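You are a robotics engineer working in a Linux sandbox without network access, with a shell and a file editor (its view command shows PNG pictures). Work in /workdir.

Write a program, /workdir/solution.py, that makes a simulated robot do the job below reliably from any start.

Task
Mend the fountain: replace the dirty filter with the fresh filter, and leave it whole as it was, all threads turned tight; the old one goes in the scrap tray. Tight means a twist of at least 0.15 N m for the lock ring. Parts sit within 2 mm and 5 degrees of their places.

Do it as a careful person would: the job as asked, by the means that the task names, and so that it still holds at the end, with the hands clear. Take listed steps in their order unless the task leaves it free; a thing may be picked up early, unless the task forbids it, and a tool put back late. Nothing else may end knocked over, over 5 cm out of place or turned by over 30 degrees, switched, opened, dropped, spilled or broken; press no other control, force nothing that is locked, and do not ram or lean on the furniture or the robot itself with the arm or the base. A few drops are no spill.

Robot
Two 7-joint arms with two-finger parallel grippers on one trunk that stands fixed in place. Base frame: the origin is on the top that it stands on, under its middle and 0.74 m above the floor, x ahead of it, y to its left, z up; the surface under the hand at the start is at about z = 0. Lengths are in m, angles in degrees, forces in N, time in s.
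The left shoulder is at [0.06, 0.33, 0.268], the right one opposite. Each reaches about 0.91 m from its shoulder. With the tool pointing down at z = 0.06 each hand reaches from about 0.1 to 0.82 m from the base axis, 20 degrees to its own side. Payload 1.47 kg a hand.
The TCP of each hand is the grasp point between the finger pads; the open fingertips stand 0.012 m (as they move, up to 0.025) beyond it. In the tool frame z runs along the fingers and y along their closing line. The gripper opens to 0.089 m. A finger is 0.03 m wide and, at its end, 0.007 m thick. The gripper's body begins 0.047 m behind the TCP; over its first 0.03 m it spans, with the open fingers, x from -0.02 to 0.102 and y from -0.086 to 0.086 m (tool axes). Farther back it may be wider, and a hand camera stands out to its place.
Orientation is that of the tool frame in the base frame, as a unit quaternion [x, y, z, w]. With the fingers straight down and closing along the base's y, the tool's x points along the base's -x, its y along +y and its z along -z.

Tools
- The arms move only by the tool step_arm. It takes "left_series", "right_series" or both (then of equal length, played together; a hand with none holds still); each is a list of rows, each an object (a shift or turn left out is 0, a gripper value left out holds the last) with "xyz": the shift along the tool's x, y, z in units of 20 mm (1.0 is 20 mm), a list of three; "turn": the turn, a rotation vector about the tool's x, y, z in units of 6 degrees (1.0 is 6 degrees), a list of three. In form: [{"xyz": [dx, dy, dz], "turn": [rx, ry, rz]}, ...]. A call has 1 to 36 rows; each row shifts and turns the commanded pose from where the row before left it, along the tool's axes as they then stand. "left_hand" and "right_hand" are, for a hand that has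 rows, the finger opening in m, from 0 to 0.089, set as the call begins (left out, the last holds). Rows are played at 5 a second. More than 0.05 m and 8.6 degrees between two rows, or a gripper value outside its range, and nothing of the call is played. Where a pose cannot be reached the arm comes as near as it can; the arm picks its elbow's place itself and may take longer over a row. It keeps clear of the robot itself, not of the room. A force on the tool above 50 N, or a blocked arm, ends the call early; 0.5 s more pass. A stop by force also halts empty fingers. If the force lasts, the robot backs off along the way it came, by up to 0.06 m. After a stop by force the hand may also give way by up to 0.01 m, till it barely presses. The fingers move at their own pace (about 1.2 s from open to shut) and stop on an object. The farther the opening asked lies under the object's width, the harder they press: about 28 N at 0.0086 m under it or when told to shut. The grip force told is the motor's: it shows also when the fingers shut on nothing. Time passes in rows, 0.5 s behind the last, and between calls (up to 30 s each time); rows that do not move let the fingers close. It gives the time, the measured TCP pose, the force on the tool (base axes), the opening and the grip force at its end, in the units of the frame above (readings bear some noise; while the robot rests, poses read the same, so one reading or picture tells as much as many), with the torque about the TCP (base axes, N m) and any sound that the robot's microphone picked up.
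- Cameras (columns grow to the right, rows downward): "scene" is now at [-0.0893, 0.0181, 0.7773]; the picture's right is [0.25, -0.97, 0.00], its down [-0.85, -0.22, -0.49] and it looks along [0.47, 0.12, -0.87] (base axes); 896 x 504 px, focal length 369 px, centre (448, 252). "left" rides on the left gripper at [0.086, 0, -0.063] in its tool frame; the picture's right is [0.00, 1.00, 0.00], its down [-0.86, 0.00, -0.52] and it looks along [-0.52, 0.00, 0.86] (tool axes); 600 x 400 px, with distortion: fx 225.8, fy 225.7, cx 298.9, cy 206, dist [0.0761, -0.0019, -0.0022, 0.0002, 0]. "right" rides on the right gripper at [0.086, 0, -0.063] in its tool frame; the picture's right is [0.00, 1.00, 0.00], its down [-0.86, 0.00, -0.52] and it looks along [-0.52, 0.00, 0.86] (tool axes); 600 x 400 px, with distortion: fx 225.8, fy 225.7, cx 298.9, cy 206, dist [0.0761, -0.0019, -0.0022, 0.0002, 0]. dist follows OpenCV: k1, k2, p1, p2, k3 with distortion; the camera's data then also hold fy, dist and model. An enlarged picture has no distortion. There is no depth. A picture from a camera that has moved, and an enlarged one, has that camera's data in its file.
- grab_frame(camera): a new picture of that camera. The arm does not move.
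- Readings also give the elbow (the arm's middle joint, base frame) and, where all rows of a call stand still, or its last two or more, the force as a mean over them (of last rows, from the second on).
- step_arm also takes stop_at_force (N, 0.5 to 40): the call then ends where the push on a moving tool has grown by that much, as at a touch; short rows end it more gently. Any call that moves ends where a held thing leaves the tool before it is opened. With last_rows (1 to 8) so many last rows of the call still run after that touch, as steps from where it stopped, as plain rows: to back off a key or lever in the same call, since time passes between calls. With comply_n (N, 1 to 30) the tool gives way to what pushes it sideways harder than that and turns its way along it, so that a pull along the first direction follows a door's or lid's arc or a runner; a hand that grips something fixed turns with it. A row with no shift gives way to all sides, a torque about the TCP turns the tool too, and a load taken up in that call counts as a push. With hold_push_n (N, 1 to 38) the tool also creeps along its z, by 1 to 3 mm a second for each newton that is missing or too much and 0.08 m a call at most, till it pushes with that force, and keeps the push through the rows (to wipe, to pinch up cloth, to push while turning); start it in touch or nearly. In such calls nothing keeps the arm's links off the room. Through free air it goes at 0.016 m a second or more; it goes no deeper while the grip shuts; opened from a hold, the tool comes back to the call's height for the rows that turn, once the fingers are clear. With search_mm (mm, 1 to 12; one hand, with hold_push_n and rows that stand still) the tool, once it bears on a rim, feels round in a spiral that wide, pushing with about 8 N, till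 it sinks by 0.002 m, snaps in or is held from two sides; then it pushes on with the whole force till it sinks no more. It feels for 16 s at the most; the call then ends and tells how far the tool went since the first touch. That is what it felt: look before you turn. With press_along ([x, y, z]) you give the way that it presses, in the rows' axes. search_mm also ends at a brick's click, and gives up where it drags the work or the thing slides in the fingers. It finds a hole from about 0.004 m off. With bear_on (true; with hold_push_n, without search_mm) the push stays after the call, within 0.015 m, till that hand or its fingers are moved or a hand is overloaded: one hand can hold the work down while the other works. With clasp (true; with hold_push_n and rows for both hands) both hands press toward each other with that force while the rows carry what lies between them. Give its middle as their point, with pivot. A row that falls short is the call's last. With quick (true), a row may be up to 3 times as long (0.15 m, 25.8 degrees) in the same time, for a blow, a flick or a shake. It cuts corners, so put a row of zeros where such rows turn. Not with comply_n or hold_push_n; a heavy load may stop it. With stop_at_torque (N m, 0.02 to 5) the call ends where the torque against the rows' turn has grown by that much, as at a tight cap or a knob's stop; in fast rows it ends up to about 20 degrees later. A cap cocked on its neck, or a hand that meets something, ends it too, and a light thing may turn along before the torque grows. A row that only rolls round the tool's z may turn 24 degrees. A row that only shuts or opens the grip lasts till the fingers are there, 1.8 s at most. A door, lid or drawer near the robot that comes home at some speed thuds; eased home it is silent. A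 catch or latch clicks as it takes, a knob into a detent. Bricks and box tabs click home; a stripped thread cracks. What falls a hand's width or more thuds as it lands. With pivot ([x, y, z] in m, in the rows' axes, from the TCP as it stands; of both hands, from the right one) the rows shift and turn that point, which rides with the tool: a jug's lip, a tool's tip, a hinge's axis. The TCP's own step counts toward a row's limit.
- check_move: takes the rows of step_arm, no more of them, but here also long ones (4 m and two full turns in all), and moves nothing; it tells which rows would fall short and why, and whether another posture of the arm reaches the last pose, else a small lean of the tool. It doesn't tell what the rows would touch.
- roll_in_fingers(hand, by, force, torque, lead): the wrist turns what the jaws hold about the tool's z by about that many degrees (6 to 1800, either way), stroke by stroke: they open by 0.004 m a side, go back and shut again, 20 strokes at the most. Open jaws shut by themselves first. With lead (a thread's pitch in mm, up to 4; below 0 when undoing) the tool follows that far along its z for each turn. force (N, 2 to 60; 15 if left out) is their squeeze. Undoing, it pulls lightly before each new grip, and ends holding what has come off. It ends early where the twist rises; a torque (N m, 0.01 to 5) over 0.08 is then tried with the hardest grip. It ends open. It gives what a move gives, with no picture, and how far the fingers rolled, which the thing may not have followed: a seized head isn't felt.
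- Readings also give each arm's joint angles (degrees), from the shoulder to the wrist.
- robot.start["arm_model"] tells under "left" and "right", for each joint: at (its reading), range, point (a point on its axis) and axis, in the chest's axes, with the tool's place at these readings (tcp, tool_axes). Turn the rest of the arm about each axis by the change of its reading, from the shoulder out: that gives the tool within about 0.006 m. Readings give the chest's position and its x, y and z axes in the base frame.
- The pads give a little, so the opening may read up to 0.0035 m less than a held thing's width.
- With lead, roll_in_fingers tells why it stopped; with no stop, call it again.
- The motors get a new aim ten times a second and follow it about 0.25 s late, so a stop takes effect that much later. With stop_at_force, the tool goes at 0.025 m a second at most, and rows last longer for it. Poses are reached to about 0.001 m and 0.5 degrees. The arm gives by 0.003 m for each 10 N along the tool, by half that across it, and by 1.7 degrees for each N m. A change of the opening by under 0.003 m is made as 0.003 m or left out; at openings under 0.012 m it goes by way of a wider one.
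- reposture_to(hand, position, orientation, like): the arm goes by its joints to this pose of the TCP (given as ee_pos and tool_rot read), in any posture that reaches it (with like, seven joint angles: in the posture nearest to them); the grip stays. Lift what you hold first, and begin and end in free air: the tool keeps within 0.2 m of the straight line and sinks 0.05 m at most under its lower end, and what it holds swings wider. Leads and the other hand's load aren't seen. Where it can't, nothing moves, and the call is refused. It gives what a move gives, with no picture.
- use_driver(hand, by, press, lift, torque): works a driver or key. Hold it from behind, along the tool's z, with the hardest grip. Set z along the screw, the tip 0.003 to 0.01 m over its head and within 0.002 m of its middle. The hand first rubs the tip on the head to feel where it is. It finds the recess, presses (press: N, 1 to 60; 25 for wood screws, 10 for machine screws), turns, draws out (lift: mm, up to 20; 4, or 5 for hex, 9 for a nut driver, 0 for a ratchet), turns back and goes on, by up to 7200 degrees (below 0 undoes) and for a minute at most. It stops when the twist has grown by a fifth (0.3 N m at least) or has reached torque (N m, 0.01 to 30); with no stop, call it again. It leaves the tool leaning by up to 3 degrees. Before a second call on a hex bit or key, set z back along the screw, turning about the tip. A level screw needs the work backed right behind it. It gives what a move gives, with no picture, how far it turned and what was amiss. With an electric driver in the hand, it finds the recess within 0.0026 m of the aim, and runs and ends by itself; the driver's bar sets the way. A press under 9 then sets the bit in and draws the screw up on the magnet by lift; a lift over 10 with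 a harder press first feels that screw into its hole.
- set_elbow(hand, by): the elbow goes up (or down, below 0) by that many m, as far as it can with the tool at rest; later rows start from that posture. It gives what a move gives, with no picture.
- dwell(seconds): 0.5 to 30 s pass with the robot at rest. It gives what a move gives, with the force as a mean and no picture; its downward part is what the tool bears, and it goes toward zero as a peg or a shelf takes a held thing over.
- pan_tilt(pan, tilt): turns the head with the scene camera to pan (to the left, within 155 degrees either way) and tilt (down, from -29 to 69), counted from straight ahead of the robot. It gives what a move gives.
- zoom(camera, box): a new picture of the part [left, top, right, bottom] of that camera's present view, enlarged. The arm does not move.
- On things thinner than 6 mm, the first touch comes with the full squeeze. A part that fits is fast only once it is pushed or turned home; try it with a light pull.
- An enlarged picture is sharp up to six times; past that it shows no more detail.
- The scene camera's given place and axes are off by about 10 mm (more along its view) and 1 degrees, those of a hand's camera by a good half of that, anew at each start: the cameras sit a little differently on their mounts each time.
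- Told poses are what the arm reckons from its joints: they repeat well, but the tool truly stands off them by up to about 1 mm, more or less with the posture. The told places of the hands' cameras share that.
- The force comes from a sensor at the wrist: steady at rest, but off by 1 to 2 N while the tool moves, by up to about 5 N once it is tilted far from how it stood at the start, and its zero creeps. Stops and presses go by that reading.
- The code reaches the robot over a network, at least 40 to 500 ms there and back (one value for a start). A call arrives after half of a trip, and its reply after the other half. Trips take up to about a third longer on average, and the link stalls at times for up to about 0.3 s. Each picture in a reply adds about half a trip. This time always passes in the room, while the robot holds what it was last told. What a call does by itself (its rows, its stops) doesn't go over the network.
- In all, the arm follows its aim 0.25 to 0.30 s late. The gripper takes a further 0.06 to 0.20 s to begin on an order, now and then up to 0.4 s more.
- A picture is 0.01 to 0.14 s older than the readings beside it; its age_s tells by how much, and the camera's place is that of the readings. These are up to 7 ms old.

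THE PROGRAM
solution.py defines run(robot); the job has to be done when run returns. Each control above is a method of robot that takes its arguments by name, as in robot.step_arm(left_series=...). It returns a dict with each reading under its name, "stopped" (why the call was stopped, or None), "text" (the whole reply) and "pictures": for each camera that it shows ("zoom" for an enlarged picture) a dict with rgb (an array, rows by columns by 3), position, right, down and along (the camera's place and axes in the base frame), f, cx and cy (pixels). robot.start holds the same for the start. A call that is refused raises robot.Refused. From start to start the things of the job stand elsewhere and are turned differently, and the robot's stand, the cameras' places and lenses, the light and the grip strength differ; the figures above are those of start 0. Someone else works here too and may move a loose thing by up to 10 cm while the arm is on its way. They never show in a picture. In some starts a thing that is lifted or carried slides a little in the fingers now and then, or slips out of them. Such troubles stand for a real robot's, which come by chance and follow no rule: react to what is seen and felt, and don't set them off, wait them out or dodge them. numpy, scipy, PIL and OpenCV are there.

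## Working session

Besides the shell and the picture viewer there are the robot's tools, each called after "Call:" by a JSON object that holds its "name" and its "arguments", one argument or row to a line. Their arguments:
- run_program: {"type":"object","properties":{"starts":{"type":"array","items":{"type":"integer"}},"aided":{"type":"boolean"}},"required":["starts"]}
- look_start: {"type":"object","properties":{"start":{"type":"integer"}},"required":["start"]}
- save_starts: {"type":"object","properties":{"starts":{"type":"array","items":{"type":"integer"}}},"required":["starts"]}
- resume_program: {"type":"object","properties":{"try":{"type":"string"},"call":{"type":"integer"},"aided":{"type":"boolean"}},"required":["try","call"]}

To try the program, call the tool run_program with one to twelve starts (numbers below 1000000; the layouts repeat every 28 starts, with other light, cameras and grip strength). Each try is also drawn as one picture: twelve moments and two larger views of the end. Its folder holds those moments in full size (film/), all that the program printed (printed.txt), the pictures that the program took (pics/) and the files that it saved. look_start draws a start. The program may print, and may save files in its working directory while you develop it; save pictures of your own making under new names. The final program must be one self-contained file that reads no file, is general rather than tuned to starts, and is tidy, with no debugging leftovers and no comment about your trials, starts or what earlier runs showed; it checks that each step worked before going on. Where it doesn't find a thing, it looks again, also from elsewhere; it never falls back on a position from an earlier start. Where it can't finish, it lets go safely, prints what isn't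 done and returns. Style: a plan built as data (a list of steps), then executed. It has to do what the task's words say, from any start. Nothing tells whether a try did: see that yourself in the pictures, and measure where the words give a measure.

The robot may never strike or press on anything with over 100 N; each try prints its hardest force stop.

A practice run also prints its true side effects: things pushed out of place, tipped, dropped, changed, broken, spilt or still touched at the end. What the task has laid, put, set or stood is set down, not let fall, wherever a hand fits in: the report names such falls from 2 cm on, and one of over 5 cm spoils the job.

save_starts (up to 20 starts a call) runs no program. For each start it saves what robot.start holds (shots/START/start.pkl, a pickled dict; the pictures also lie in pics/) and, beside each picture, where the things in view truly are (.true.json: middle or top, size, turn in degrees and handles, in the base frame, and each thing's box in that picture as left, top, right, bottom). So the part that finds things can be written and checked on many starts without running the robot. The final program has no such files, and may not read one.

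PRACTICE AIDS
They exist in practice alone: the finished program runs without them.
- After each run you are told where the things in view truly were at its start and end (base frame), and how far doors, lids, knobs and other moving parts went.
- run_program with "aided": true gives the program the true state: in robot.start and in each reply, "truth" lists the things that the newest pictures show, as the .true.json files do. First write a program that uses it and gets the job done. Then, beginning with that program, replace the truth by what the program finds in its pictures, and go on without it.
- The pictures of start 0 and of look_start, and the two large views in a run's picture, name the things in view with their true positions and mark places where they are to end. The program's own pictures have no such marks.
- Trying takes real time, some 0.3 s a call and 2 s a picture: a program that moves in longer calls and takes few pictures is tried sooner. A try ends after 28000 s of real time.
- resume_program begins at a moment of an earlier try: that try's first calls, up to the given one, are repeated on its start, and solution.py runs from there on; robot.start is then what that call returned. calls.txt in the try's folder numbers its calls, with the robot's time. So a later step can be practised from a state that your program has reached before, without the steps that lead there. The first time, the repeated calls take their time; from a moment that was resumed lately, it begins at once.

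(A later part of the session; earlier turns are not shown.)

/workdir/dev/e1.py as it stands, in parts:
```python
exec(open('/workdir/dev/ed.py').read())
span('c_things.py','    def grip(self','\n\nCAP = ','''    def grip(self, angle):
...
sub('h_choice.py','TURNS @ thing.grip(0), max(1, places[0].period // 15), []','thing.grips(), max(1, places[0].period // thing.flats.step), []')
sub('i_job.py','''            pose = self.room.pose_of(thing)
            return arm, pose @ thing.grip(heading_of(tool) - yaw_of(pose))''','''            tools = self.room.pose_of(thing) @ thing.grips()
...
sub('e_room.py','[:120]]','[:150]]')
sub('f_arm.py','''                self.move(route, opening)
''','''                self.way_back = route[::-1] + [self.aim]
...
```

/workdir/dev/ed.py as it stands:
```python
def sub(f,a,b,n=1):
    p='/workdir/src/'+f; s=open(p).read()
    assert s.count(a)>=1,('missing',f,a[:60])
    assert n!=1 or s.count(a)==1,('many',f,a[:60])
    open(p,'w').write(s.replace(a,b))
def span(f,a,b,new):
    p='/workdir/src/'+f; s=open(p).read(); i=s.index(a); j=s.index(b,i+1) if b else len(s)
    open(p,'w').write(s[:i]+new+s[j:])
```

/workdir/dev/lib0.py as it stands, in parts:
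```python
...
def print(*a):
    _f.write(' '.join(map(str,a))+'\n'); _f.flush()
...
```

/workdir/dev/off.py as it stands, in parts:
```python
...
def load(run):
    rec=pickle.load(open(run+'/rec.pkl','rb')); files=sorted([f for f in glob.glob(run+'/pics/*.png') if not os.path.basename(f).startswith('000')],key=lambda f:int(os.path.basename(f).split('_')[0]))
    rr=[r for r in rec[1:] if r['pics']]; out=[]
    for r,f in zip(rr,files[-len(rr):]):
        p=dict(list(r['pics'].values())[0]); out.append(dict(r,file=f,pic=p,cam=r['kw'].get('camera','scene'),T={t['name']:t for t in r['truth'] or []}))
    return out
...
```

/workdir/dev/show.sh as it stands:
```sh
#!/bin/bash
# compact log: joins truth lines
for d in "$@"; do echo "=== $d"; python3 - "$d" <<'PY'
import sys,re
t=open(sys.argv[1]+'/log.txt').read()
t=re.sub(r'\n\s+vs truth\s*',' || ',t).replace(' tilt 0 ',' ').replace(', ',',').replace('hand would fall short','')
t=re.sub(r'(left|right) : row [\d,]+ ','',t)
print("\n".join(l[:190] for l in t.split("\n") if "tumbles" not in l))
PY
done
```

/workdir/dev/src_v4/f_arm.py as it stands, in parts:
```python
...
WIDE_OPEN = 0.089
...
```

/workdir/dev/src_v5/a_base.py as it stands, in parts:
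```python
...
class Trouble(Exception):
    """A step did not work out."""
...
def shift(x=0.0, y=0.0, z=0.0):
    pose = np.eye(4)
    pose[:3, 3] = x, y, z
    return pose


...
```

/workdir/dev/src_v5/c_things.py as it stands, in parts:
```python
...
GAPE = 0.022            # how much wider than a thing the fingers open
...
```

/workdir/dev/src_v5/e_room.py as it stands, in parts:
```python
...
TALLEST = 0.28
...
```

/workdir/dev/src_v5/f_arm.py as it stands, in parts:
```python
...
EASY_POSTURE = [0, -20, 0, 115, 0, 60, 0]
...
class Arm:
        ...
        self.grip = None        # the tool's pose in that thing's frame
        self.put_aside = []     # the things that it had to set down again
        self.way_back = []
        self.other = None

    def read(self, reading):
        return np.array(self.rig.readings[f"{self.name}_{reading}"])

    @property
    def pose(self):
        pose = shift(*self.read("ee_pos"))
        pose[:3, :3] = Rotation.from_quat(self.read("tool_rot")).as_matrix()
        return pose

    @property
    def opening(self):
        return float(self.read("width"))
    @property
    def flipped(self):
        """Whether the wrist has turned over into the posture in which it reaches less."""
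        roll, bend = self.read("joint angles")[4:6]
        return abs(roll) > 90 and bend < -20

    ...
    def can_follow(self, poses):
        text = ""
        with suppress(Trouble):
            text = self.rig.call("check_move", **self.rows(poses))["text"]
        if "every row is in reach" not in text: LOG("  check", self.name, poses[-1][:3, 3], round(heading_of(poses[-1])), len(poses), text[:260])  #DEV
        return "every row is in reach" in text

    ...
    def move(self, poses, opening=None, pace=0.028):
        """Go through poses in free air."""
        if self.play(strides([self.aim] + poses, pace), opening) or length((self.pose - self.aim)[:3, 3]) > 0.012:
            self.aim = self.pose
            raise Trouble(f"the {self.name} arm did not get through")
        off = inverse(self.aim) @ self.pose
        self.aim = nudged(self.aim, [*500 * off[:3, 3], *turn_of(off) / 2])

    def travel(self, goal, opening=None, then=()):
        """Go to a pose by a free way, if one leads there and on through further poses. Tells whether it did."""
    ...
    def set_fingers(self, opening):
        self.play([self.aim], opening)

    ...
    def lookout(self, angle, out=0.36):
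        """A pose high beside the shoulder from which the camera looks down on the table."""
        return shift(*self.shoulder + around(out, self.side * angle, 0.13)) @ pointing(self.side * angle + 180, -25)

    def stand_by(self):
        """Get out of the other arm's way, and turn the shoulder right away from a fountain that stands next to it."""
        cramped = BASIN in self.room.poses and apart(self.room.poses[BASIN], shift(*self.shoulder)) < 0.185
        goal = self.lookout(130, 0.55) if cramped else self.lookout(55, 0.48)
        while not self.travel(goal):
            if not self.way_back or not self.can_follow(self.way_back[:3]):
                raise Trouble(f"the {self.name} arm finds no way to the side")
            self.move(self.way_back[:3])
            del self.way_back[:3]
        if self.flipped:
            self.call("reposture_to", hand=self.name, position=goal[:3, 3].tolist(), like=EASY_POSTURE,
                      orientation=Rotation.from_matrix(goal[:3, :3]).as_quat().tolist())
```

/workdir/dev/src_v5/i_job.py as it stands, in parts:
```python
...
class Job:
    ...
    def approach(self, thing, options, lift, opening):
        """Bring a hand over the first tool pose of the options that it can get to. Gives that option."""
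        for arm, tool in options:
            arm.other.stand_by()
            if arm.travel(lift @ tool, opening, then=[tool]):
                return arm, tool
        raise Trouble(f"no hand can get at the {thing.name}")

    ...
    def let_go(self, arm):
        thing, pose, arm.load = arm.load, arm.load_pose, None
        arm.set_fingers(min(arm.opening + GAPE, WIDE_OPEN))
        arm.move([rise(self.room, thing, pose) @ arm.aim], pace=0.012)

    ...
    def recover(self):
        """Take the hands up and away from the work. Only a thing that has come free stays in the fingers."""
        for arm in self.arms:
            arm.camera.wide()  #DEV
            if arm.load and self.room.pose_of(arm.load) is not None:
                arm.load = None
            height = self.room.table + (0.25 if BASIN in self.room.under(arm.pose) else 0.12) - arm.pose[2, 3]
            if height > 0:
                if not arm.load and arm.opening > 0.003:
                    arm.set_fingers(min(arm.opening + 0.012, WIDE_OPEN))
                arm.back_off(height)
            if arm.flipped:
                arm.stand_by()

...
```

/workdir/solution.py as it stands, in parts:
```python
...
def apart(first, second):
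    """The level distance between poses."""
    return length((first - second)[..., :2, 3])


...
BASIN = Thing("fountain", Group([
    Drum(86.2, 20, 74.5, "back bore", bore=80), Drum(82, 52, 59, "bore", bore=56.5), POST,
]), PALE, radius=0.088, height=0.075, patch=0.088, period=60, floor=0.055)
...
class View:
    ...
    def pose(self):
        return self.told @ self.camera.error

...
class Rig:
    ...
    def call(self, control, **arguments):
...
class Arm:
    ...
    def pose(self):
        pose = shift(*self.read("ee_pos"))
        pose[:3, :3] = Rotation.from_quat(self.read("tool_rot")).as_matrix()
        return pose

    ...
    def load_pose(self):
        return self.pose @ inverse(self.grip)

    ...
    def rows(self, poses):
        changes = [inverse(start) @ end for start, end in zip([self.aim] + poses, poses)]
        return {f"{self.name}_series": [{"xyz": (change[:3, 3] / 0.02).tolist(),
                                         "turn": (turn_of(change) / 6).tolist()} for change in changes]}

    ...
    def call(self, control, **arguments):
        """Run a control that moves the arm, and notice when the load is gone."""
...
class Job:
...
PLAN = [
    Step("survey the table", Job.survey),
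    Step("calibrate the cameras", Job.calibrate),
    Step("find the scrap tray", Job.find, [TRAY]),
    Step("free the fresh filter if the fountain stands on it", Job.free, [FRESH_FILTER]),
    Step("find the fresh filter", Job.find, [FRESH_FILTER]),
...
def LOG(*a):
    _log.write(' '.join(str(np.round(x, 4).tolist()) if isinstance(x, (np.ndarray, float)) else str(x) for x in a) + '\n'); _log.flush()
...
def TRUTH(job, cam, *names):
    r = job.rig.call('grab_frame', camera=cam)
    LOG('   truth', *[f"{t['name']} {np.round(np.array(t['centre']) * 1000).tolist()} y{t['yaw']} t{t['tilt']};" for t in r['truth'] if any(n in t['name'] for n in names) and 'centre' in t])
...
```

```bash
cd /workdir && cat > dev/e2.py <<'E'
exec(open('/workdir/dev/ed.py').read())
span('f_arm.py','    def flipped(self):','    @property','''    def twisted(self):
        """Whether the shoulder or the wrist has turned over into a posture in which the arm reaches less."""
        _, _, swivel, _, roll, bend, _ = self.read("joint angles")
        return abs(swivel) > 100 or (abs(roll) > 90 and bend < -20)

''')
sub('f_arm.py','self.flipped','self.twisted')
sub('i_job.py','arm.flipped','arm.twisted')
sub('i_job.py','''            arm.other.stand_by()
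            if arm.travel(lift''','''            arm.other.stand_by()
            if arm.twisted:
                arm.stand_by()
            if arm.travel(lift''')
sub('i_job.py','''        arm.set_fingers(min(arm.opening + GAPE, WIDE_OPEN))
''','''        arm.set_fingers(thing.width + GAPE if arm.opening < thing.width + GAPE else WIDE_OPEN)
''')
E
python3 dev/e2.py; python3 dev/rec.py runs/047_start59 219 226 dish basin| cut -c1-220;  python3 dev/rec.py runs/047_start69 243 248 dish| cut -c1-220; python3 dev/rec.py runs/047_start69 254 262 dish| cut -c1-220; python3 dev/rec.py runs/047_start59 291 297 dish | cut -c1-220
```

```text
219 step_ l series=3 p 212.5,141.0,219.9 z -0.32,0.38,-0.87 yaw 129.9 F 0.6,0.7,-0.3 T -0.08,0.11,0.08 w62.0  
220 step_ l series=1 p 212.3,141.2,219.8 z -0.32,0.38,-0.87 yaw 129.8 F 0.6,0.9,-0.3 T -0.09,0.11,0.08 w62.0  
221 step_ l series=1 p 211.2,141.0,219.9 z -0.32,0.38,-0.87 yaw 129.8 F 0.8,0.5,-0.4 T -0.04,0.14,0.08 w62.0  
222 step_ l series=27 force=5.0 p 198.6,155.9,104.4 z -0.32,0.38,-0.87 yaw 130.4 F 0.7,0.7,-0.4 T -0.06,0.12,0.08 w62.0  
223 step_ l series=1 hand=0.0 p 199.1,155.7,104.8 z -0.32,0.38,-0.87 yaw 130.4 F 0.5,0.9,-0.3 T -0.08,0.13,0.06 w38.8  
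224 step_ l series=27 force=11.0 p 199.9,154.7,105.5 z -0.32,0.37,-0.87 yaw 130.6 F 2.2,-0.6,3.5 T -0.11,0.13,0.07 w39.2 in row 1 : the force on the tool passed i 
225 grab_ l basin 196.0,160.0,77.0 y-125.0 t0 dish 195.0,161.0,79.0 y-120.0 t0
226 step_ l series=1 hand=0.051 p 199.2,155.9,104.9 z -0.32,0.38,-0.87 yaw 130.2 F 0.8,0.5,-0.3 T -0.05,0.12,0.08 w51.7  
243 step_ r series=3 p 320.4,-155.7,218.0 z -0.26,-0.43,-0.87 yaw -120.8 F -0.1,0.1,-0.3 T -0.02,-0.04,0.01 w61.4  
244 step_ r series=27 force=5.0 p 310.5,-172.6,103.0 z -0.26,-0.43,-0.87 yaw -121.0 F 0.1,0.2,-0.2 T -0.03,-0.02,0.00 w61.4  
245 step_ r series=1 hand=0.0 p 310.6,-172.6,103.2 z -0.26,-0.43,-0.87 yaw -121.3 F 0.2,0.3,-0.1 T -0.05,0.05,-0.01 w38.4  
246 step_ r series=27 force=11.0 p 310.1,-172.9,137.5 z -0.26,-0.43,-0.87 yaw -121.2 F -0.2,0.0,-0.4 T -0.02,-0.02,-0.01 w16.3 in row 8 : the held thing left the tool; 
247 grab_ l dish 310.0,-176.0,77.0 y-106.0 t0 dish 538.0,-467.0,17.0 y-94.0 t0 dish 268.0,-586.0,17.0 y-94.0 t0
248 grab_ r dish 310.0,-176.0,77.0 y-106.0 t0 dish 538.0,-467.0,17.0 y-94.0 t0 dish 268.0,-586.0,17.0 y-94.0 t0
254 step_ r series=3 p 320.9,-154.8,217.5 z -0.26,-0.43,-0.87 yaw -120.8 F -0.1,0.3,-0.3 T -0.04,-0.04,0.01 w62.4  
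255 step_ r series=27 force=5.0 p 310.9,-172.0,103.3 z -0.26,-0.43,-0.87 yaw -120.8 F -0.1,0.2,-0.3 T -0.03,-0.05,0.00 w62.4  
256 step_ r series=1 hand=0.0 p 310.8,-172.0,103.4 z -0.25,-0.43,-0.87 yaw -120.8 F -0.2,-0.4,0.4 T 0.01,-0.16,-0.03 w38.7  
257 step_ r series=27 force=11.0 p 311.4,-171.6,218.6 z -0.25,-0.43,-0.87 yaw -120.8 F 0.0,0.2,-1.4 T -0.03,-0.03,-0.01 w38.7  
259 step_ r series=15 p 297.2,-431.9,299.6 z -0.49,-0.12,-0.86 yaw -165.4 F -0.1,0.1,-1.3 T -0.04,-0.02,0.04 w38.4  
260 step_ r series=12 p 107.7,-542.6,299.9 z -0.43,0.24,-0.87 yaw 151.2 F -0.3,0.4,0.0 T -0.10,-0.02,0.08 w0.0 in row 9 : the held thing left the tool; thud
261 grab_ l dish 115.0,-541.0,7.0 y178.0 t0 dish 268.0,-586.0,17.0 y-94.0 t0
262 grab_ r dish 115.0,-541.0,7.0 y178.0 t0 dish 268.0,-586.0,17.0 y-94.0 t0
291 step_ l series=3 p 202.3,593.0,141.9 z -0.43,-0.25,-0.87 yaw -149.9 F 0.0,-0.2,0.3 T 0.04,-0.02,0.01 w62.0  
292 step_ l series=1 p 200.5,593.1,140.9 z -0.43,-0.25,-0.87 yaw -149.8 F 0.0,0.0,0.2 T 0.01,0.00,0.02 w62.0  
293 step_ l series=25 force=5.0 p 184.1,582.9,34.7 z -0.43,-0.25,-0.87 yaw -149.8 F 0.2,0.1,0.6 T 0.02,0.00,0.01 w62.0  
294 step_ l series=1 hand=0.0 p 184.1,582.9,34.8 z -0.43,-0.25,-0.87 yaw -149.8 F -0.1,-0.2,1.5 T -0.12,-0.09,-0.01 w38.4  
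295 step_ l series=25 force=11.0 p 184.0,583.4,121.9 z -0.43,-0.25,-0.87 yaw -149.8 F 0.2,0.0,0.2 T 0.02,0.02,0.00 w19.6 in row 19 : the held thing left the tool; 
296 grab_ l dish 180.0,582.0,9.0 y-44.0 t0
297 grab_ r dish 180.0,582.0,9.0 y-44.0 t0
```

```bash
cd /workdir && cat build.sh; cat > dev/inject.py <<'E'
# ---- fault injection (development only): drops a carried part now and then, to try the recovery
import random as _rnd
_seize, _play = Job.seize, Arm.play
_inj = dict(left=None, rng=None, count={})
def _seize2(self, arm, thing, tool):
    _seize(self, arm, thing, tool)
    if _inj['rng'] is None: _inj['rng'] = _rnd.Random(int(abs(self.room.table) * 1e9))
    r = _inj['rng']; key = (thing.name, max(PROXY.snaps, default=0))
    _inj['left'] = r.randint(12, 42) if r.random() < 0.4 and key not in _inj['count'] and 'tighten' not in PLAN[key[1]].title else None
    _inj['count'][key] = 1; _inj['z'] = arm.pose[2, 3]
def _play2(self, path, opening=None, **o):
    if self.load and _inj['left'] is not None and opening is None and 'hold_push_n' not in o and path[-1][2, 3] > _inj['z'] + 0.02:
        if len(path) <= _inj['left']: _inj['left'] -= len(path)
        else:
            k, _inj['left'] = _inj['left'], None
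            if k: _play(self, path[:k], None, **o)
            LOG('INJECT', self.load.name, self.load_pose[:3, 3], 'off post', round(float(apart(self.load_pose, self.room.poses[BASIN])), 3), f'[{PROXY.n}]')
            name = self.load.name
            self.rig.call('step_arm', **self.rows(path[k:k + 3]), **{f'{self.name}_hand': self.opening + 0.012}); self.aim = self.pose
            try: _play(self, [self.aim], 0.0)
            finally: TRUTH(type('J', (), dict(rig=self.rig)), 'scene', name)
    return _play(self, path, opening, **o)
Job.seize, Arm.play = _seize2, _play2
E
./build.sh dev && cat dev/inject.py >> solution.py && python3 -m py_compile solution.py
```

```text
#!/bin/bash
# ./build.sh dev|final
cd /workdir
if [ "$1" = final ]; then cat src/*.py | grep -v '#DEV$' > solution.py; python3 dev/lint.py solution.py all; else cat src/*.py dev/proxy.py > solution.py; python3 dev/lint.py solution.py; fi
python3 -c "import os; os.chdir('/tmp'); exec(open('/workdir/solution.py').read())" && wc -l solution.py
1684 solution.py
```

Call:
{"name": "run_program", "arguments": {
  "starts": [76,77,78,79,80,81,82,83],
  "aided": true
}}

```text
start 76: the program ran to its end; ended at 997 s after 443 calls; force stops 0; side effects: none; picture: runs/048_start76/film.png
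truly, at the start (base frame, m): fountain basin middle [0.246, 0.262, 0.076], turned -73.0 degrees; drinking dish middle [0.246, 0.262, 0.077], turned -73.0 degrees; fresh filter middle [0.235, -0.057, 0.007], turned -80.0 degrees; flower stem middle [0.246, 0.262, 0.118], turned -73.0 degrees; petal ring middle [0.246, 0.262, 0.14], turned -73.0 degrees; lock ring middle [0.246, 0.262, 0.096], turned -73.0 degrees; nozzle cap middle [0.246, 0.262, 0.156], turned -73.0 degrees; fountain leaflet middle [0.486, 0.196, 0.128], turned -76.0 degrees; clay flowerpot middle [0.495, 0.663, 0.059], turned -80.0 degrees; steel cat dish middle [0.63, -0.085, 0.017], turned -80.0 degrees; scrap tray middle [0.202, 0.508, 0.007], turned -80.0 degrees; steel cat dish middle [0.398, -0.269, 0.017], turned -80.0 degrees; clay flowerpot middle [0.232, 0.768, 0.049], turned -80.0 degrees
truly, at the end (base frame, m): fountain basin middle [0.247, 0.261, 0.076], turned -73.0 degrees; drinking dish middle [0.247, 0.262, 0.077], turned -72.0 degrees; flower stem middle [0.247, 0.262, 0.118], turned -73.0 degrees; petal ring middle [0.247, 0.261, 0.14], turned -74.0 degrees; lock ring middle [0.247, 0.261, 0.096], turned -34.0 degrees; nozzle cap middle [0.247, 0.261, 0.156], turned -106.0 degrees; dirty filter middle [0.203, 0.509, 0.011], turned 39.0 degrees; scrap top [0.202, 0.508, 0.0], turned -80.0 degrees; clay flowerpot middle [0.232, 0.768, 0.049], turned -80.0 degrees; clay flowerpot middle [0.495, 0.663, 0.059], turned -80.0 degrees
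take off the drinking dish: the drinking dish slipped out of the fingers
put the dirty filter in the scrap tray: the dirty filter slipped out of the fingers
The fountain is whole again with the fresh filter, and the dirty one lies in the scrap tray.

start 77: the program ran to its end; ended at 1715 s after 770 calls; force stops 1, the hardest at 50 N; side effects: none; picture: runs/048_start77/film.png
truly, at the start (base frame, m): fountain basin middle [0.275, -0.196, 0.084], turned -127.0 degrees; drinking dish middle [0.275, -0.195, 0.086], turned -127.0 degrees; fresh filter middle [0.247, -0.317, 0.012], turned -104.0 degrees; flower stem middle [0.275, -0.193, 0.126], turned -127.0 degrees; petal ring middle [0.275, -0.192, 0.148], turned -127.0 degrees; lock ring middle [0.275, -0.194, 0.104], turned -127.0 degrees; nozzle cap middle [0.276, -0.191, 0.164], turned -127.0 degrees; dirty filter middle [0.275, -0.197, 0.067], turned -127.0 degrees; scrap top [0.248, 0.2, 0.004], turned -80.0 degrees; fountain leaflet middle [0.57, -0.041, 0.132], turned -80.0 degrees; steel cat dish middle [0.44, -0.579, 0.021], turned -80.0 degrees; scrap tray middle [0.248, 0.2, 0.011], turned -80.0 degrees
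truly, at the end (base frame, m): fountain basin middle [0.274, -0.2, 0.08], turned -127.0 degrees; drinking dish middle [0.274, -0.199, 0.081], turned -38.0 degrees; flower stem middle [0.274, -0.2, 0.121], turned 52.0 degrees; petal ring middle [0.274, -0.199, 0.143], turned -126.0 degrees; lock ring middle [0.274, -0.2, 0.1], turned 168.0 degrees; nozzle cap middle [0.274, -0.2, 0.16], turned -138.0 degrees; dirty filter middle [0.248, 0.199, 0.015], turned -50.0 degrees; scrap top [0.248, 0.2, 0.004], turned -80.0 degrees; steel cat dish middle [0.44, -0.579, 0.021], turned -80.0 degrees; clay flowerpot middle [0.279, 0.459, 0.052], turned -80.0 degrees
take off the flower stem: the flower stem slipped out of the fingers
take off the flower stem: something is in the way of the flower stem
take off the flower stem: the flower stem is not seen where it was put
put the dirty filter in the scrap tray: the dirty filter slipped out of the fingers
put back the drinking dish: the drinking dish slipped out of the fingers
put back the lock ring: the lock ring slipped out of the fingers
put back the lock ring: the lock ring is not on the post
put back the petal ring: the petal ring slipped out of the fingers
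put back the nozzle cap: the nozzle cap slipped out of the fingers
put back the nozzle cap: the nozzle cap is not seen where it was put
put back the nozzle cap: the right arm did not get through
The fountain is whole again with the fresh filter, and the dirty one lies in the scrap tray.

start 78: the program ran to its end; ended at 1492 s after 945 calls; force stops 0; side effects: none; picture: runs/048_start78/film.png
truly, at the start (base frame, m): fountain basin middle [0.204, 0.071, 0.072], turned -129.0 degrees; drinking dish middle [0.204, 0.071, 0.074], turned -129.0 degrees; fresh filter middle [0.197, -0.265, 0.003], turned -87.0 degrees; flower stem middle [0.204, 0.071, 0.114], turned -129.0 degrees; petal ring middle [0.204, 0.071, 0.136], turned -129.0 degrees; lock ring middle [0.204, 0.071, 0.092], turned -129.0 degrees; nozzle cap middle [0.204, 0.071, 0.153], turned -129.0 degrees; scrap top [0.269, 0.339, -0.004], turned -91.0 degrees; fountain leaflet middle [0.564, 0.077, 0.125], turned -103.0 degrees; scrap tray middle [0.269, 0.339, 0.003], turned -91.0 degrees
truly, at the end (base frame, m): fountain basin middle [0.203, 0.061, 0.072], turned -110.0 degrees; drinking dish middle [0.33, 0.13, 0.034], turned 85.0 degrees; fresh filter middle [0.203, 0.06, 0.055], turned -48.0 degrees; flower stem middle [0.337, 0.028, 0.007], turned 175.0 degrees; petal ring middle [0.39, -0.29, -0.001], turned -135.0 degrees; lock ring middle [0.45, -0.2, -0.001], turned -93.0 degrees; nozzle cap middle [0.409, 0.211, 0.0], turned -116.0 degrees; dirty filter middle [0.27, 0.338, 0.007], turned 149.0 degrees; scrap top [0.269, 0.339, -0.004], turned -91.0 degrees; clay flowerpot middle [0.35, 0.587, 0.045], turned -91.0 degrees
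pull off the nozzle cap: the nozzle cap does not come to rest where it should
unscrew the lock ring: the lock ring slipped out of the fingers
unscrew the lock ring: the lock ring slipped out of the fingers
take off the drinking dish: the drinking dish slipped out of the fingers
put the dirty filter in the scrap tray: the dirty filter slipped out of the fingers
put back the drinking dish: the drinking dish slipped out of the fingers
put back the drinking dish: the fountain is not to be seen
put back the drinking dish: the fountain is not to be seen
put back the drinking dish: the fountain is not to be seen
put back the drinking dish: the fountain is not to be seen
put back the drinking dish: the fountain is not to be seen
Not done: put back the drinking dish; put back the lock ring; tighten the lock ring; put back the flower stem; put back the petal ring; put back the nozzle cap; press the nozzle cap home; take the hands clear

start 79: the program ran to its end; ended at 598 s after 275 calls; force stops 0; side effects: none; picture: runs/048_start79/film.png
truly, at the start (base frame, m): fountain basin middle [0.319, 0.247, 0.078], turned -56.0 degrees; drinking dish middle [0.319, 0.247, 0.079], turned -56.0 degrees; fresh filter middle [0.382, 0.045, 0.009], turned -76.0 degrees; flower stem middle [0.319, 0.247, 0.12], turned -56.0 degrees; petal ring middle [0.319, 0.247, 0.142], turned -56.0 degrees; lock ring middle [0.319, 0.247, 0.098], turned -56.0 degrees; nozzle cap middle [0.319, 0.247, 0.158], turned -56.0 degrees; scrap top [0.269, 0.505, 0.002], turned -85.0 degrees; fountain leaflet middle [0.602, 0.212, 0.13], turned -93.0 degrees; scrap tray middle [0.269, 0.505, 0.009], turned -85.0 degrees; clay flowerpot middle [0.575, 0.631, 0.061], turned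 -85.0 degrees; steel cat dish middle [0.637, -0.127, 0.019], turned -85.0 degrees
truly, at the end (base frame, m): fountain basin middle [0.319, 0.247, 0.078], turned -56.0 degrees; drinking dish middle [0.287, 0.018, 0.016], turned -46.0 degrees; fresh filter middle [0.409, 0.061, 0.009], turned -88.0 degrees; flower stem middle [0.42, -0.111, 0.013], turned -105.0 degrees; petal ring middle [0.18, 0.13, 0.005], turned -135.0 degrees; lock ring middle [0.42, 0.369, 0.005], turned 75.0 degrees; dirty filter middle [0.319, 0.247, 0.061], turned -56.0 degrees; clay flowerpot middle [0.323, 0.761, 0.051], turned -85.0 degrees; clay flowerpot middle [0.575, 0.631, 0.061], turned -85.0 degrees
take off the drinking dish: the drinking dish slipped out of the fingers
take off the drinking dish: something is in the way of the drinking dish
take off the drinking dish: something is in the way of the drinking dish
take off the drinking dish: something is in the way of the drinking dish
take off the drinking dish: something is in the way of the drinking dish
take off the drinking dish: something is in the way of the drinking dish
Not done: take off the drinking dish; put the dirty filter in the scrap tray; put in the fresh filter; put back the drinking dish; put back the lock ring; tighten the lock ring; put back the flower stem; put back the petal ring; put back the nozzle cap; press the nozzle cap home; take the hands clear

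start 80: the program ran to its end; ended at 1146 s after 542 calls; force stops 0; side effects: none; picture: runs/048_start80/film.png
truly, at the start (base frame, m): fountain basin middle [0.225, 0.23, 0.076], turned -124.0 degrees; drinking dish middle [0.225, 0.23, 0.078], turned -124.0 degrees; fresh filter middle [0.145, -0.06, 0.007], turned -106.0 degrees; flower stem middle [0.225, 0.23, 0.118], turned -124.0 degrees; petal ring middle [0.225, 0.23, 0.14], turned -124.0 degrees; nozzle cap middle [0.225, 0.23, 0.157], turned -124.0 degrees; scrap top [0.368, 0.447, 0.0], turned -105.0 degrees; clay flowerpot middle [0.504, 0.669, 0.049], turned -105.0 degrees; scrap tray middle [0.368, 0.447, 0.007], turned -105.0 degrees; steel cat dish middle [0.216, -0.34, 0.018], turned -105.0 degrees; steel cat dish middle [0.503, -0.272, 0.018], turned -105.0 degrees; clay flowerpot middle [0.698, 0.463, 0.059], turned -105.0 degrees
truly, at the end (base frame, m): fountain basin middle [0.225, 0.23, 0.076], turned -124.0 degrees; drinking dish middle [0.225, 0.229, 0.078], turned -153.0 degrees; flower stem middle [0.225, 0.23, 0.118], turned -124.0 degrees; petal ring middle [0.225, 0.23, 0.14], turned -64.0 degrees; lock ring middle [0.225, 0.23, 0.096], turned 63.0 degrees; nozzle cap middle [0.225, 0.23, 0.157], turned -123.0 degrees; dirty filter middle [0.369, 0.447, 0.011], turned -90.0 degrees; scrap top [0.368, 0.447, 0.0], turned -105.0 degrees; clay flowerpot middle [0.504, 0.669, 0.049], turned -105.0 degrees
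take off the drinking dish: the drinking dish slipped out of the fingers
put in the fresh filter: the fresh filter slipped out of the fingers
put back the drinking dish: the drinking dish slipped out of the fingers
put back the petal ring: the fingers missed the petal ring
put back the petal ring: the petal ring slipped out of the fingers
The fountain is whole again with the fresh filter, and the dirty one lies in the scrap tray.

start 81: the program ran to its end; ended at 1542 s after 615 calls; force stops 0; side effects: none; picture: runs/048_start81/film.png
truly, at the start (base frame, m): fountain basin middle [0.204, 0.084, 0.073], turned -79.0 degrees; drinking dish middle [0.204, 0.084, 0.074], turned -79.0 degrees; fresh filter middle [0.256, -0.194, 0.004], turned -99.0 degrees; flower stem middle [0.204, 0.084, 0.115], turned -79.0 degrees; petal ring middle [0.204, 0.084, 0.137], turned -79.0 degrees; lock ring middle [0.204, 0.084, 0.093], turned -79.0 degrees; nozzle cap middle [0.204, 0.084, 0.153], turned -79.0 degrees; scrap top [0.333, 0.355, -0.003], turned -94.0 degrees; fountain leaflet middle [0.591, 0.065, 0.125], turned -92.0 degrees; scrap tray middle [0.333, 0.355, 0.004], turned -94.0 degrees; clay flowerpot middle [0.424, 0.6, 0.046], turned -94.0 degrees
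truly, at the end (base frame, m): fountain basin middle [0.203, 0.087, 0.073], turned -79.0 degrees; drinking dish middle [0.202, 0.087, 0.074], turned -19.0 degrees; flower stem middle [0.203, 0.087, 0.115], turned -80.0 degrees; petal ring middle [0.202, 0.087, 0.137], turned 103.0 degrees; lock ring middle [0.203, 0.087, 0.093], turned -47.0 degrees; nozzle cap middle [0.203, 0.087, 0.153], turned 177.0 degrees; dirty filter middle [0.335, 0.356, 0.008], turned -4.0 degrees; scrap top [0.333, 0.355, -0.003], turned -94.0 degrees; clay flowerpot middle [0.424, 0.6, 0.046], turned -94.0 degrees
take off the drinking dish: the drinking dish slipped out of the fingers
put the dirty filter in the scrap tray: the dirty filter slipped out of the fingers
put the dirty filter in the scrap tray: the dirty filter slipped out of the fingers
put back the lock ring: the lock ring slipped out of the fingers
put back the flower stem: the flower stem slipped out of the fingers
put back the petal ring: the petal ring slipped out of the fingers
put back the petal ring: the petal ring is not seen where it was put
The fountain is whole again with the fresh filter, and the dirty one lies in the scrap tray.

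start 82: the program ran to its end; ended at 433 s after 280 calls; force stops 0; side effects: none; picture: runs/048_start82/film.png
truly, at the start (base frame, m): fountain basin middle [0.083, 0.174, 0.078], turned -98.0 degrees; drinking dish middle [0.083, 0.174, 0.079], turned -98.0 degrees; fresh filter middle [0.158, -0.093, 0.009], turned -88.0 degrees; flower stem middle [0.083, 0.174, 0.12], turned -98.0 degrees; petal ring middle [0.083, 0.174, 0.142], turned -98.0 degrees; nozzle cap middle [0.083, 0.174, 0.158], turned -98.0 degrees; scrap top [0.298, 0.384, 0.002], turned -91.0 degrees; clay flowerpot middle [0.376, 0.633, 0.05], turned -91.0 degrees; steel cat dish middle [0.342, -0.417, 0.019], turned -91.0 degrees; clay flowerpot middle [0.614, 0.479, 0.061], turned -91.0 degrees; scrap tray middle [0.298, 0.384, 0.009], turned -91.0 degrees; steel cat dish middle [0.604, -0.281, 0.019], turned -91.0 degrees
truly, at the end (base frame, m): fountain basin middle [0.083, 0.174, 0.078], turned -98.0 degrees; drinking dish middle [0.083, 0.174, 0.079], turned -98.0 degrees; fresh filter middle [0.158, -0.093, 0.009], turned -88.0 degrees; flower stem middle [0.331, -0.23, 0.013], turned -150.0 degrees; petal ring middle [0.301, -0.051, 0.005], turned -75.0 degrees; lock ring middle [0.083, 0.174, 0.098], turned -99.0 degrees; nozzle cap middle [0.269, 0.072, 0.006], turned -73.0 degrees; scrap top [0.298, 0.384, 0.002], turned -91.0 degrees
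take off the flower stem: the flower stem slipped out of the fingers
unscrew the lock ring: the left arm did not get through
unscrew the lock ring: the left arm finds no way to the side
unscrew the lock ring: the left arm finds no way to the side
unscrew the lock ring: the left arm finds no way to the side
unscrew the lock ring: the left arm finds no way to the side
unscrew the lock ring: the left arm finds no way to the side
Not done: unscrew the lock ring; take off the drinking dish; put the dirty filter in the scrap tray; put in the fresh filter; put back the drinking dish; put back the lock ring; tighten the lock ring; put back the flower stem; put back the petal ring; put back the nozzle cap; press the nozzle cap home; take the hands clear

start 83: the program ran to its end; ended at 1399 s after 667 calls; force stops 0; side effects: none; picture: runs/048_start83/film.png
truly, at the start (base frame, m): fountain basin middle [0.286, -0.205, 0.079], turned -119.0 degrees; drinking dish middle [0.286, -0.205, 0.08], turned -119.0 degrees; fresh filter middle [0.329, -0.372, 0.01], turned -76.0 degrees; flower stem middle [0.286, -0.205, 0.121], turned -119.0 degrees; petal ring middle [0.286, -0.205, 0.143], turned -119.0 degrees; lock ring middle [0.286, -0.205, 0.099], turned -119.0 degrees; nozzle cap middle [0.286, -0.205, 0.159], turned -119.0 degrees; scrap top [0.219, 0.196, 0.003], turned -84.0 degrees; fountain leaflet middle [0.531, -0.029, 0.131], turned -87.0 degrees; steel cat dish middle [0.358, -0.594, 0.02], turned -84.0 degrees
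truly, at the end (base frame, m): fountain basin middle [0.286, -0.205, 0.079], turned -119.0 degrees; drinking dish middle [0.286, -0.206, 0.08], turned -29.0 degrees; flower stem middle [0.286, -0.205, 0.121], turned -117.0 degrees; petal ring middle [0.286, -0.205, 0.143], turned -123.0 degrees; lock ring middle [0.286, -0.205, 0.099], turned -82.0 degrees; nozzle cap middle [0.286, -0.205, 0.159], turned -121.0 degrees; dirty filter middle [0.219, 0.197, 0.014], turned 156.0 degrees; scrap top [0.219, 0.196, 0.003], turned -84.0 degrees; steel cat dish middle [0.358, -0.594, 0.02], turned -84.0 degrees; clay flowerpot middle [0.268, 0.452, 0.051], turned -84.0 degrees
unscrew the lock ring: the lock ring slipped out of the fingers
unscrew the lock ring: something is in the way of the lock ring
unscrew the lock ring: the lock ring does not come to rest where it should
unscrew the lock ring: the lock ring does not come to rest where it should
unscrew the lock ring: the lock ring does not come to rest where it should
put the dirty filter in the scrap tray: the dirty filter slipped out of the fingers
put back the drinking dish: the drinking dish slipped out of the fingers
put back the nozzle cap: the nozzle cap slipped out of the fingers
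The fountain is whole again with the fresh filter, and the dirty one lies in the scrap tray.
```

```bash
cd /workdir && dev/show.sh runs/048_start82 | sed -n '/ 7 take off/,$p' | cut -c1-190 | head -32; cat > dev/jj.py <<'E'
import pickle,sys
rec=pickle.load(open(sys.argv[1]+'/rec.pkl','rb')); h=sys.argv[2]
for r in rec[int(sys.argv[3]):int(sys.argv[4])+1]:
    s=r['state']
    if r['name'] not in('check_move','zoom','grab_frame'): print(r['n'],r['name'][:5],s[h+'_joint angles'],s[h+'_elbow'],s[h+'_ee_pos'],*[l[-110:] for l in r['text'].split('\n') if 'out of reach' in l or 'stopped' in l])
E
```

```text
[172] t=303.2 7 take off the flower stem
  holds flower stem [('l',4.2,93)] 15
  fountain 0.85 || [0.1,0.4,0.5] -1 [175] || [-0.0,0.4,0.5] -1 [175]
  on post flower stem 0.78 True [-0.1,-0.1,0.1] 0.5 || [-0.1,0.4,0.6] 0 [175]
  seized 0.0209 [-0.3,0.0,0.0] [0.2,-0.5,0.3]
INJECT flower stem [0.1017,0.169,0.2093] off post 0.019 [181]
  HEARD thud [182]
   truth flower stem [129.0,169.0,87.0] y-99.0 t90;
TROUBLE [184] the flower stem slipped out of the fingers popthud
  search flower stem scene 0.47
  measure flower stem 0.44 77 || [1.6,-0.4,1.9] -15 tilt 90 [193]
  search flower stem left 0.66
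  measure flower stem 0.68 91 || [0.5,3.7,0.1] 0 tilt 90 [202]
  holds flower stem [('l',3.6,171)] 6
  measure flower stem 0.71 91 || [-0.1,0.4,0.8] 0 tilt 90 [207]
  seized 0.022 [0.1,-0.2,0.4] [1.3,-0.1,1.2]
  load left flower stem 0.79 0.73 [0.3,0.2,0.3] [-0.1,-0.1,0.5] || [-0.9,-0.1,-1.3] 0 tilt 1 [221]
  set down True [0.3,-0.3,-1.3] [0.33,-0.23,-0.0019]
  measure flower stem 0.8 0 || [-0.6,-0.1,-0.0] 0 [226]
[226] t=401.3 8 unscrew the lock ring
  holds lock ring [('l',5.1,96)] 36
TROUBLE [238] the left arm did not get through popthud
  check left [-0.2935,0.7513,0.398] -50 4 (row 2: joint 1,6 at its end (1 is at the shoulder); short by 0.121 m and 11.0 degrees; another posture of the arm reaches the last pose)
  check left [-0.2935,0.7513,0.398] -50 4 (row 2: joint 1,6 at its end (1 is at the shoulder); short by 0.08 m and 12.0 degrees; another posture of the arm reaches the last pose)
  check left [-0.0665,0.6671,0.3691] -69 3 (row 1: joint 1,6 at its end (1 is at the shoulder); short by 0.271 m and 25.0 degrees; another posture of the arm reaches the last pose)
  holds lock ring [('l',5.2,96)] 36
  check left [-0.2935,0.7513,0.398] -50 4 (row 2: joint 1,6 at its end (1 is at the shoulder); short by 0.121 m and 11.0 degrees; another posture of the arm reaches the last pose)
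  check left [-0.2935,0.7513,0.398] -50 4 (row 2: joint 1,6 at its end (1 is at the shoulder); short by 0.08 m and 12.0 degrees; another posture of the arm reaches the last pose)
  check left [-0.0665,0.6671,0.3691] -69 3 (row 1: joint 1,6 at its end (1 is at the shoulder); short by 0.271 m and 25.0 degrees; another posture of the arm reaches the last pose)
TROUBLE [245] the left arm finds no way to the side popthud
  check left [-0.2935,0.7513,0.398] -50 4 (row 2: joint 1,6 at its end (1 is at the shoulder); short by 0.121 m and 11.0 degrees; another posture of the arm reaches the last pose)
  check left [-0.2935,0.7513,0.398] -50 4 (row 2: joint 1,6 at its end (1 is at the shoulder); short by 0.08 m and 12.0 degrees; another posture of the arm reaches the last pose)
```

```bash
cd /workdir && python3 dev/jj.py runs/048_start82 left 210 243 | cut -c1-230
```

```text
210 step_ [23.4, -29.6, 21.6, 163.5, 25.2, 70.2, 16.8] [-0.0408, 0.353, 0.5469] [0.1525, 0.1654, 0.1058]
211 step_ [23.1, -39.9, 16.8, 153.4, 21.3, 90.4, 19.9] [-0.084, 0.375, 0.5251] [0.153, 0.1648, 0.2004]
213 step_ [23.1, -39.9, 16.8, 153.5, 21.3, 90.3, 19.9] [-0.084, 0.375, 0.5251] [0.1529, 0.1649, 0.2003]
214 step_ [26.8, -36.1, 28.0, 151.9, 21.5, 69.7, 20.6] [-0.0721, 0.3691, 0.5319] [0.1903, 0.0909, 0.1826]
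215 step_ [26.4, -29.4, 38.8, 152.8, 18.1, 43.8, 20.8] [-0.052, 0.349, 0.543] [0.2259, 0.0164, 0.1645]
216 step_ [12.4, -18.2, 56.5, 154.4, 4.1, 10.9, 27.0] [-0.0119, 0.3011, 0.555] [0.2589, -0.0593, 0.1471]
217 step_ [-48.0, -24.9, 112.2, 149.7, -10.9, -24.5, 37.2] [0.002, 0.192, 0.5251] [0.2912, -0.1356, 0.1294]
218 step_ [-70.1, -51.9, 128.5, 134.0, -7.7, -56.1, 43.4] [0.0131, 0.0799, 0.4229] [0.321, -0.214, 0.1106]
219 set_e [-102.2, -37.3, 168.3, 134.3, 5.4, -55.6, 6.8] [0.117, 0.1189, 0.4701] [0.3205, -0.2138, 0.1116] left hand out of reach, approached as far as the arm can: row 1
220 step_ [-101.5, -37.2, 168.1, 134.3, 6.4, -54.8, 6.6] [0.1141, 0.119, 0.4698] [0.3207, -0.2137, 0.1102]
222 step_ [-95.7, -46.1, 160.8, 131.2, 4.3, -58.6, 15.1] [0.102, 0.088, 0.4361] [0.3219, -0.2138, 0.0707]
223 step_ [-87.9, -56.2, 152.1, 127.8, 4.1, -61.8, 25.9] [0.075, 0.0601, 0.3931] [0.321, -0.2136, 0.0351] l changed by as much as was asked; the commanded pose now lies on the row's line, as far along as the tool got
224 step_ [-88.0, -56.2, 152.1, 127.8, 4.1, -61.8, 25.9] [0.075, 0.0601, 0.3931] [0.321, -0.2136, 0.0351]
225 step_ [-84.9, -41.9, 148.0, 134.6, 0.1, -55.1, 23.4] [0.068, 0.1, 0.4559] [0.3206, -0.2128, 0.1094]
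228 step_ [-54.5, 50.8, 161.6, 160.0, 91.5, -54.4, -81.9] [0.1869, 0.4791, 0.4921] [0.2163, 0.0056, 0.3511]
229 step_ [-63.1, 53.1, 154.8, 155.2, 95.2, -61.9, -88.9] [0.1731, 0.5031, 0.482] [0.3144, 0.0753, 0.3506]
230 step_ [-72.9, 56.6, 149.3, 151.3, 96.8, -69.5, -92.9] [0.1502, 0.5319, 0.4668] [0.3845, 0.1754, 0.3506]
231 step_ [-82.4, 60.5, 144.8, 147.5, 97.1, -78.2, -96.2] [0.1211, 0.558, 0.4499] [0.4176, 0.2914, 0.3504]
232 step_ [-102.2, 58.8, 144.0, 143.1, 102.0, -77.2, -100.8] [0.042, 0.56, 0.4559] [0.4104, 0.4131, 0.3507]
233 step_ [-121.2, 56.9, 142.4, 138.8, 106.1, -77.3, -105.1] [-0.028, 0.537, 0.4629] [0.3626, 0.5262, 0.3503]
234 step_ [-138.1, 56.5, 140.5, 134.8, 109.2, -79.1, -108.7] [-0.083, 0.5031, 0.464] [0.2813, 0.6147, 0.3505]
235 step_ [-152.2, 57.6, 137.8, 130.7, 110.5, -84.0, -110.2] [-0.124, 0.467, 0.4579] [0.1737, 0.6715, 0.3508]
236 set_e [-174.9, 42.1, 142.8, 127.9, 125.6, -65.5, -123.0] [-0.1017, 0.376, 0.5128] [0.1737, 0.6715, 0.3505] left hand out of reach, approached as far as the arm can: row 1
237 step_ [-175.2, 52.5, 135.9, 126.0, 117.1, -80.2, -116.7] [-0.1462, 0.3841, 0.4761] [0.0528, 0.6904, 0.3498]
238 step_ [-175.5, 61.2, 135.6, 122.5, 112.0, -94.6, -112.6] [-0.1751, 0.3861, 0.4418] [-0.0319, 0.6749, 0.3627]  as the arm can: row 4 (row 4: joint 1, 6 at its end (1 is at the shoulder); short by 0.012 m and 2.0 degrees)
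```

```bash
cd /workdir && cat > dev/e2.py <<'E'
exec(open('/workdir/dev/ed.py').read())
span('f_arm.py','    def stand_by(self):',None,'''    def retreat(self, goal):
        """Go to a pose, if need be after going back some of the way that the hand came."""
        while not self.travel(goal):
            if not self.way_back or not self.can_follow(self.way_back[:3]):
                raise Trouble(f"the {self.name} arm finds no way to the side")
            self.move(self.way_back[:3])
            del self.way_back[:3]

    def stand_by(self):
        """Get out of the other arm's way, and turn the shoulder right away from a fountain that stands next to it."""
        aside = self.lookout(55, 0.48)
        if self.twisted:
            with suppress(Trouble):
                self.retreat(aside)
        if self.twisted and self.pose[2, 3] > self.room.table + TALLEST + 0.05:
            self.call("reposture_to", hand=self.name, position=aside[:3, 3].tolist(), like=EASY_POSTURE,
                      orientation=Rotation.from_matrix(aside[:3, :3]).as_quat().tolist())
        cramped = BASIN in self.room.poses and apart(self.room.poses[BASIN], shift(*self.shoulder)) < 0.185
        self.retreat(self.lookout(130, 0.55) if cramped else aside)
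''')
E
python3 dev/e2.py; dev/show.sh runs/048_start79 | sed -n '/INJECT/,$p' | cut -c1-150 | head -14; grep tumbles runs/048_start79/log.txt | tail -4;  dev/show.sh runs/048_start83 | sed -n '/INJECT/,/ 9 take/p' | cut -c1-150 | head -40; dev/show.sh runs/048_start78 | sed -n '/ 5 pull/,/ 6 take/p' | tail -9| cut -c1-150
```

```text
INJECT drinking dish [0.3078,0.0306,0.2117] off post 0.216 [216]
  HEARD thud [217]
   truth drinking dish [288.0,17.0,16.0] y-46.0 t5;
TROUBLE [219] the drinking dish slipped out of the fingers popthud
  search drinking dish scene 0.85
  measure drinking dish 0.97 5 || [-3.4,1.3,0.3] -1 tilt 5 [226]
  holds drinking dish [('r',4.4,-121)] 22
  measure drinking dish 0.93 5 || [-0.3,0.0,0.7] 0 tilt 5 [230]
TROUBLE [232] something is in the way of the drinking dish popthud
  holds drinking dish [('r',3.3,-121)] 22
  measure drinking dish 0.93 5 || [0.4,-0.1,0.8] 0 tilt 5 [239]
TROUBLE [241] something is in the way of the drinking dish popthud
  holds drinking dish [('r',3.3,-121)] 22
  measure drinking dish 0.95 5 || [0.1,-0.2,0.6] 0 tilt 5 [248]
    tumbles [(0.39, 0), (0.93, 5), (0.31, 22)]
    tumbles [(0.38, 0), (0.95, 5), (0.3, 22)]
    tumbles [(0.43, 0), (0.94, 5), (0.29, 22)]
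    tumbles [(0.38, 0), (0.93, 5), (0.31, 22)]
INJECT lock ring [0.3274,-0.2201,0.2213] off post 0.044 [203]
  HEARD thud [204]
   truth lock ring [333.0,-224.0,85.0] y-45.0 t0;
TROUBLE [206] the lock ring slipped out of the fingers popthud
  search lock ring scene 0.55
  measure lock ring 0.64 0 || [-48.1,22.9,-0.9]  [213]
  holds lock ring [('r',2.8,-150)] 132
  measure lock ring 0.6 0 || [-46.2,22.5,-0.9]  [217]
TROUBLE [220] something is in the way of the lock ring popthud
  holds lock ring [('r',1.7,-150)] 132
  measure lock ring 0.71 90 || [-58.9,10.8,8.5]  [227]
  holds lock ring [('r',17.4,-54)] 2
  measure lock ring 0.42 168 || [-54.5,25.8,9.3]  [231]
  search lock ring right 0.65
  measure lock ring 0.41 166 || [-54.0,24.7,7.0]  [233]
  search lock ring right 0.28
  search lock ring scene 0.43
  measure lock ring 0.71 0 || [-4.7,-148.9,-70.6]  [238]
  holds lock ring [('r',2.5,135)] 71
  measure lock ring 0.64 0 || [-4.0,-150.0,-70.5]  [242]
  seized 0.0339 [-0.3,-0.2,-0.0] [0.2,-0.2,0.1]
  load right lock ring 0.45 0.46 [0.2,0.1,0.2] [0.0,-0.1,-0.0] || [117.2,-96.6,-22.2]  [249]
  set down True [0.9,-0.1,7.9] [0.45,-0.32,-0.0008]
TROUBLE [251] the lock ring does not come to rest where it should popthud
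  load right lock ring 0.5 0.46 [0.0,-0.1,-0.0] [-0.0,-0.1,-0.0] || [116.5,-96.8,-22.7]  [257]
  set down True [0.7,0.6,7.7] [0.45,-0.32,-0.0008]
  load right lock ring 0.46 0.46 [0.1,0.1,0.1] [0.1,-0.2,0.0] || [117.0,-97.7,-21.5]  [262]
  set down True [0.0,-0.0,7.5] [0.45,-0.32,-0.0008]
TROUBLE [264] the lock ring does not come to rest where it should popthud
  load right lock ring 0.49 0.42 [0.0,0.1,-0.1] [0.1,-0.1,0.0] || [116.2,-96.3,-22.4]  [270]
  set down True [0.4,0.1,7.4] [0.45,-0.32,-0.0008]
  load right lock ring 0.47 0.41 [-0.3,0.0,-0.4] [-0.0,0.2,-0.0] || [116.8,-96.6,-21.0]  [275]
  set down True [0.7,0.1,7.6] [0.45,-0.32,-0.0008]
TROUBLE [277] the lock ring does not come to rest where it should popthud
  load right lock ring 0.48 0.38 [-6.6,0.6,3.5] [-0.5,-7.0,-0.0] || [116.0,-91.4,-26.0]  [283]
  set down True [0.7,0.5,3.4] [0.45,-0.32,-0.0008]
  measure lock ring 0.53 153 || [117.6,-98.6,-68.9]  [288]
  search lock ring scene 0.27
  search lock ring scene 0.22
  search lock ring left 0.6
  on post nozzle cap 0.86 True [0.2,-0.2,0.6] 0.3 || [-0.5,-0.6,-0.7]  [99]
  seized 0.0236 [-0.1,0.1,-0.4] [0.0,-0.3,0.4]
  load right nozzle cap 0.64 0.55 [1.2,-0.3,-4.8] [-0.1,-23.1,-0.0] || [2.4,3.6,3.0]  [108]
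  set down True [0.2,0.1,8.5] [0.36,0.13,-0.0073]
TROUBLE [110] the nozzle cap does not come to rest where it should pop
  load right nozzle cap 0.8 0.6 [0.2,0.0,1.2] [0.3,18.2,0.1] || [0.5,0.4,2.9]  tilt 23 [116]
  set down True [-0.1,0.6,3.7] [0.39,0.19,-0.0073]
  measure nozzle cap 0.91 0 || [-0.3,-0.3,0.7]  [121]
[121] t=218.7 6 take off the petal ring
```

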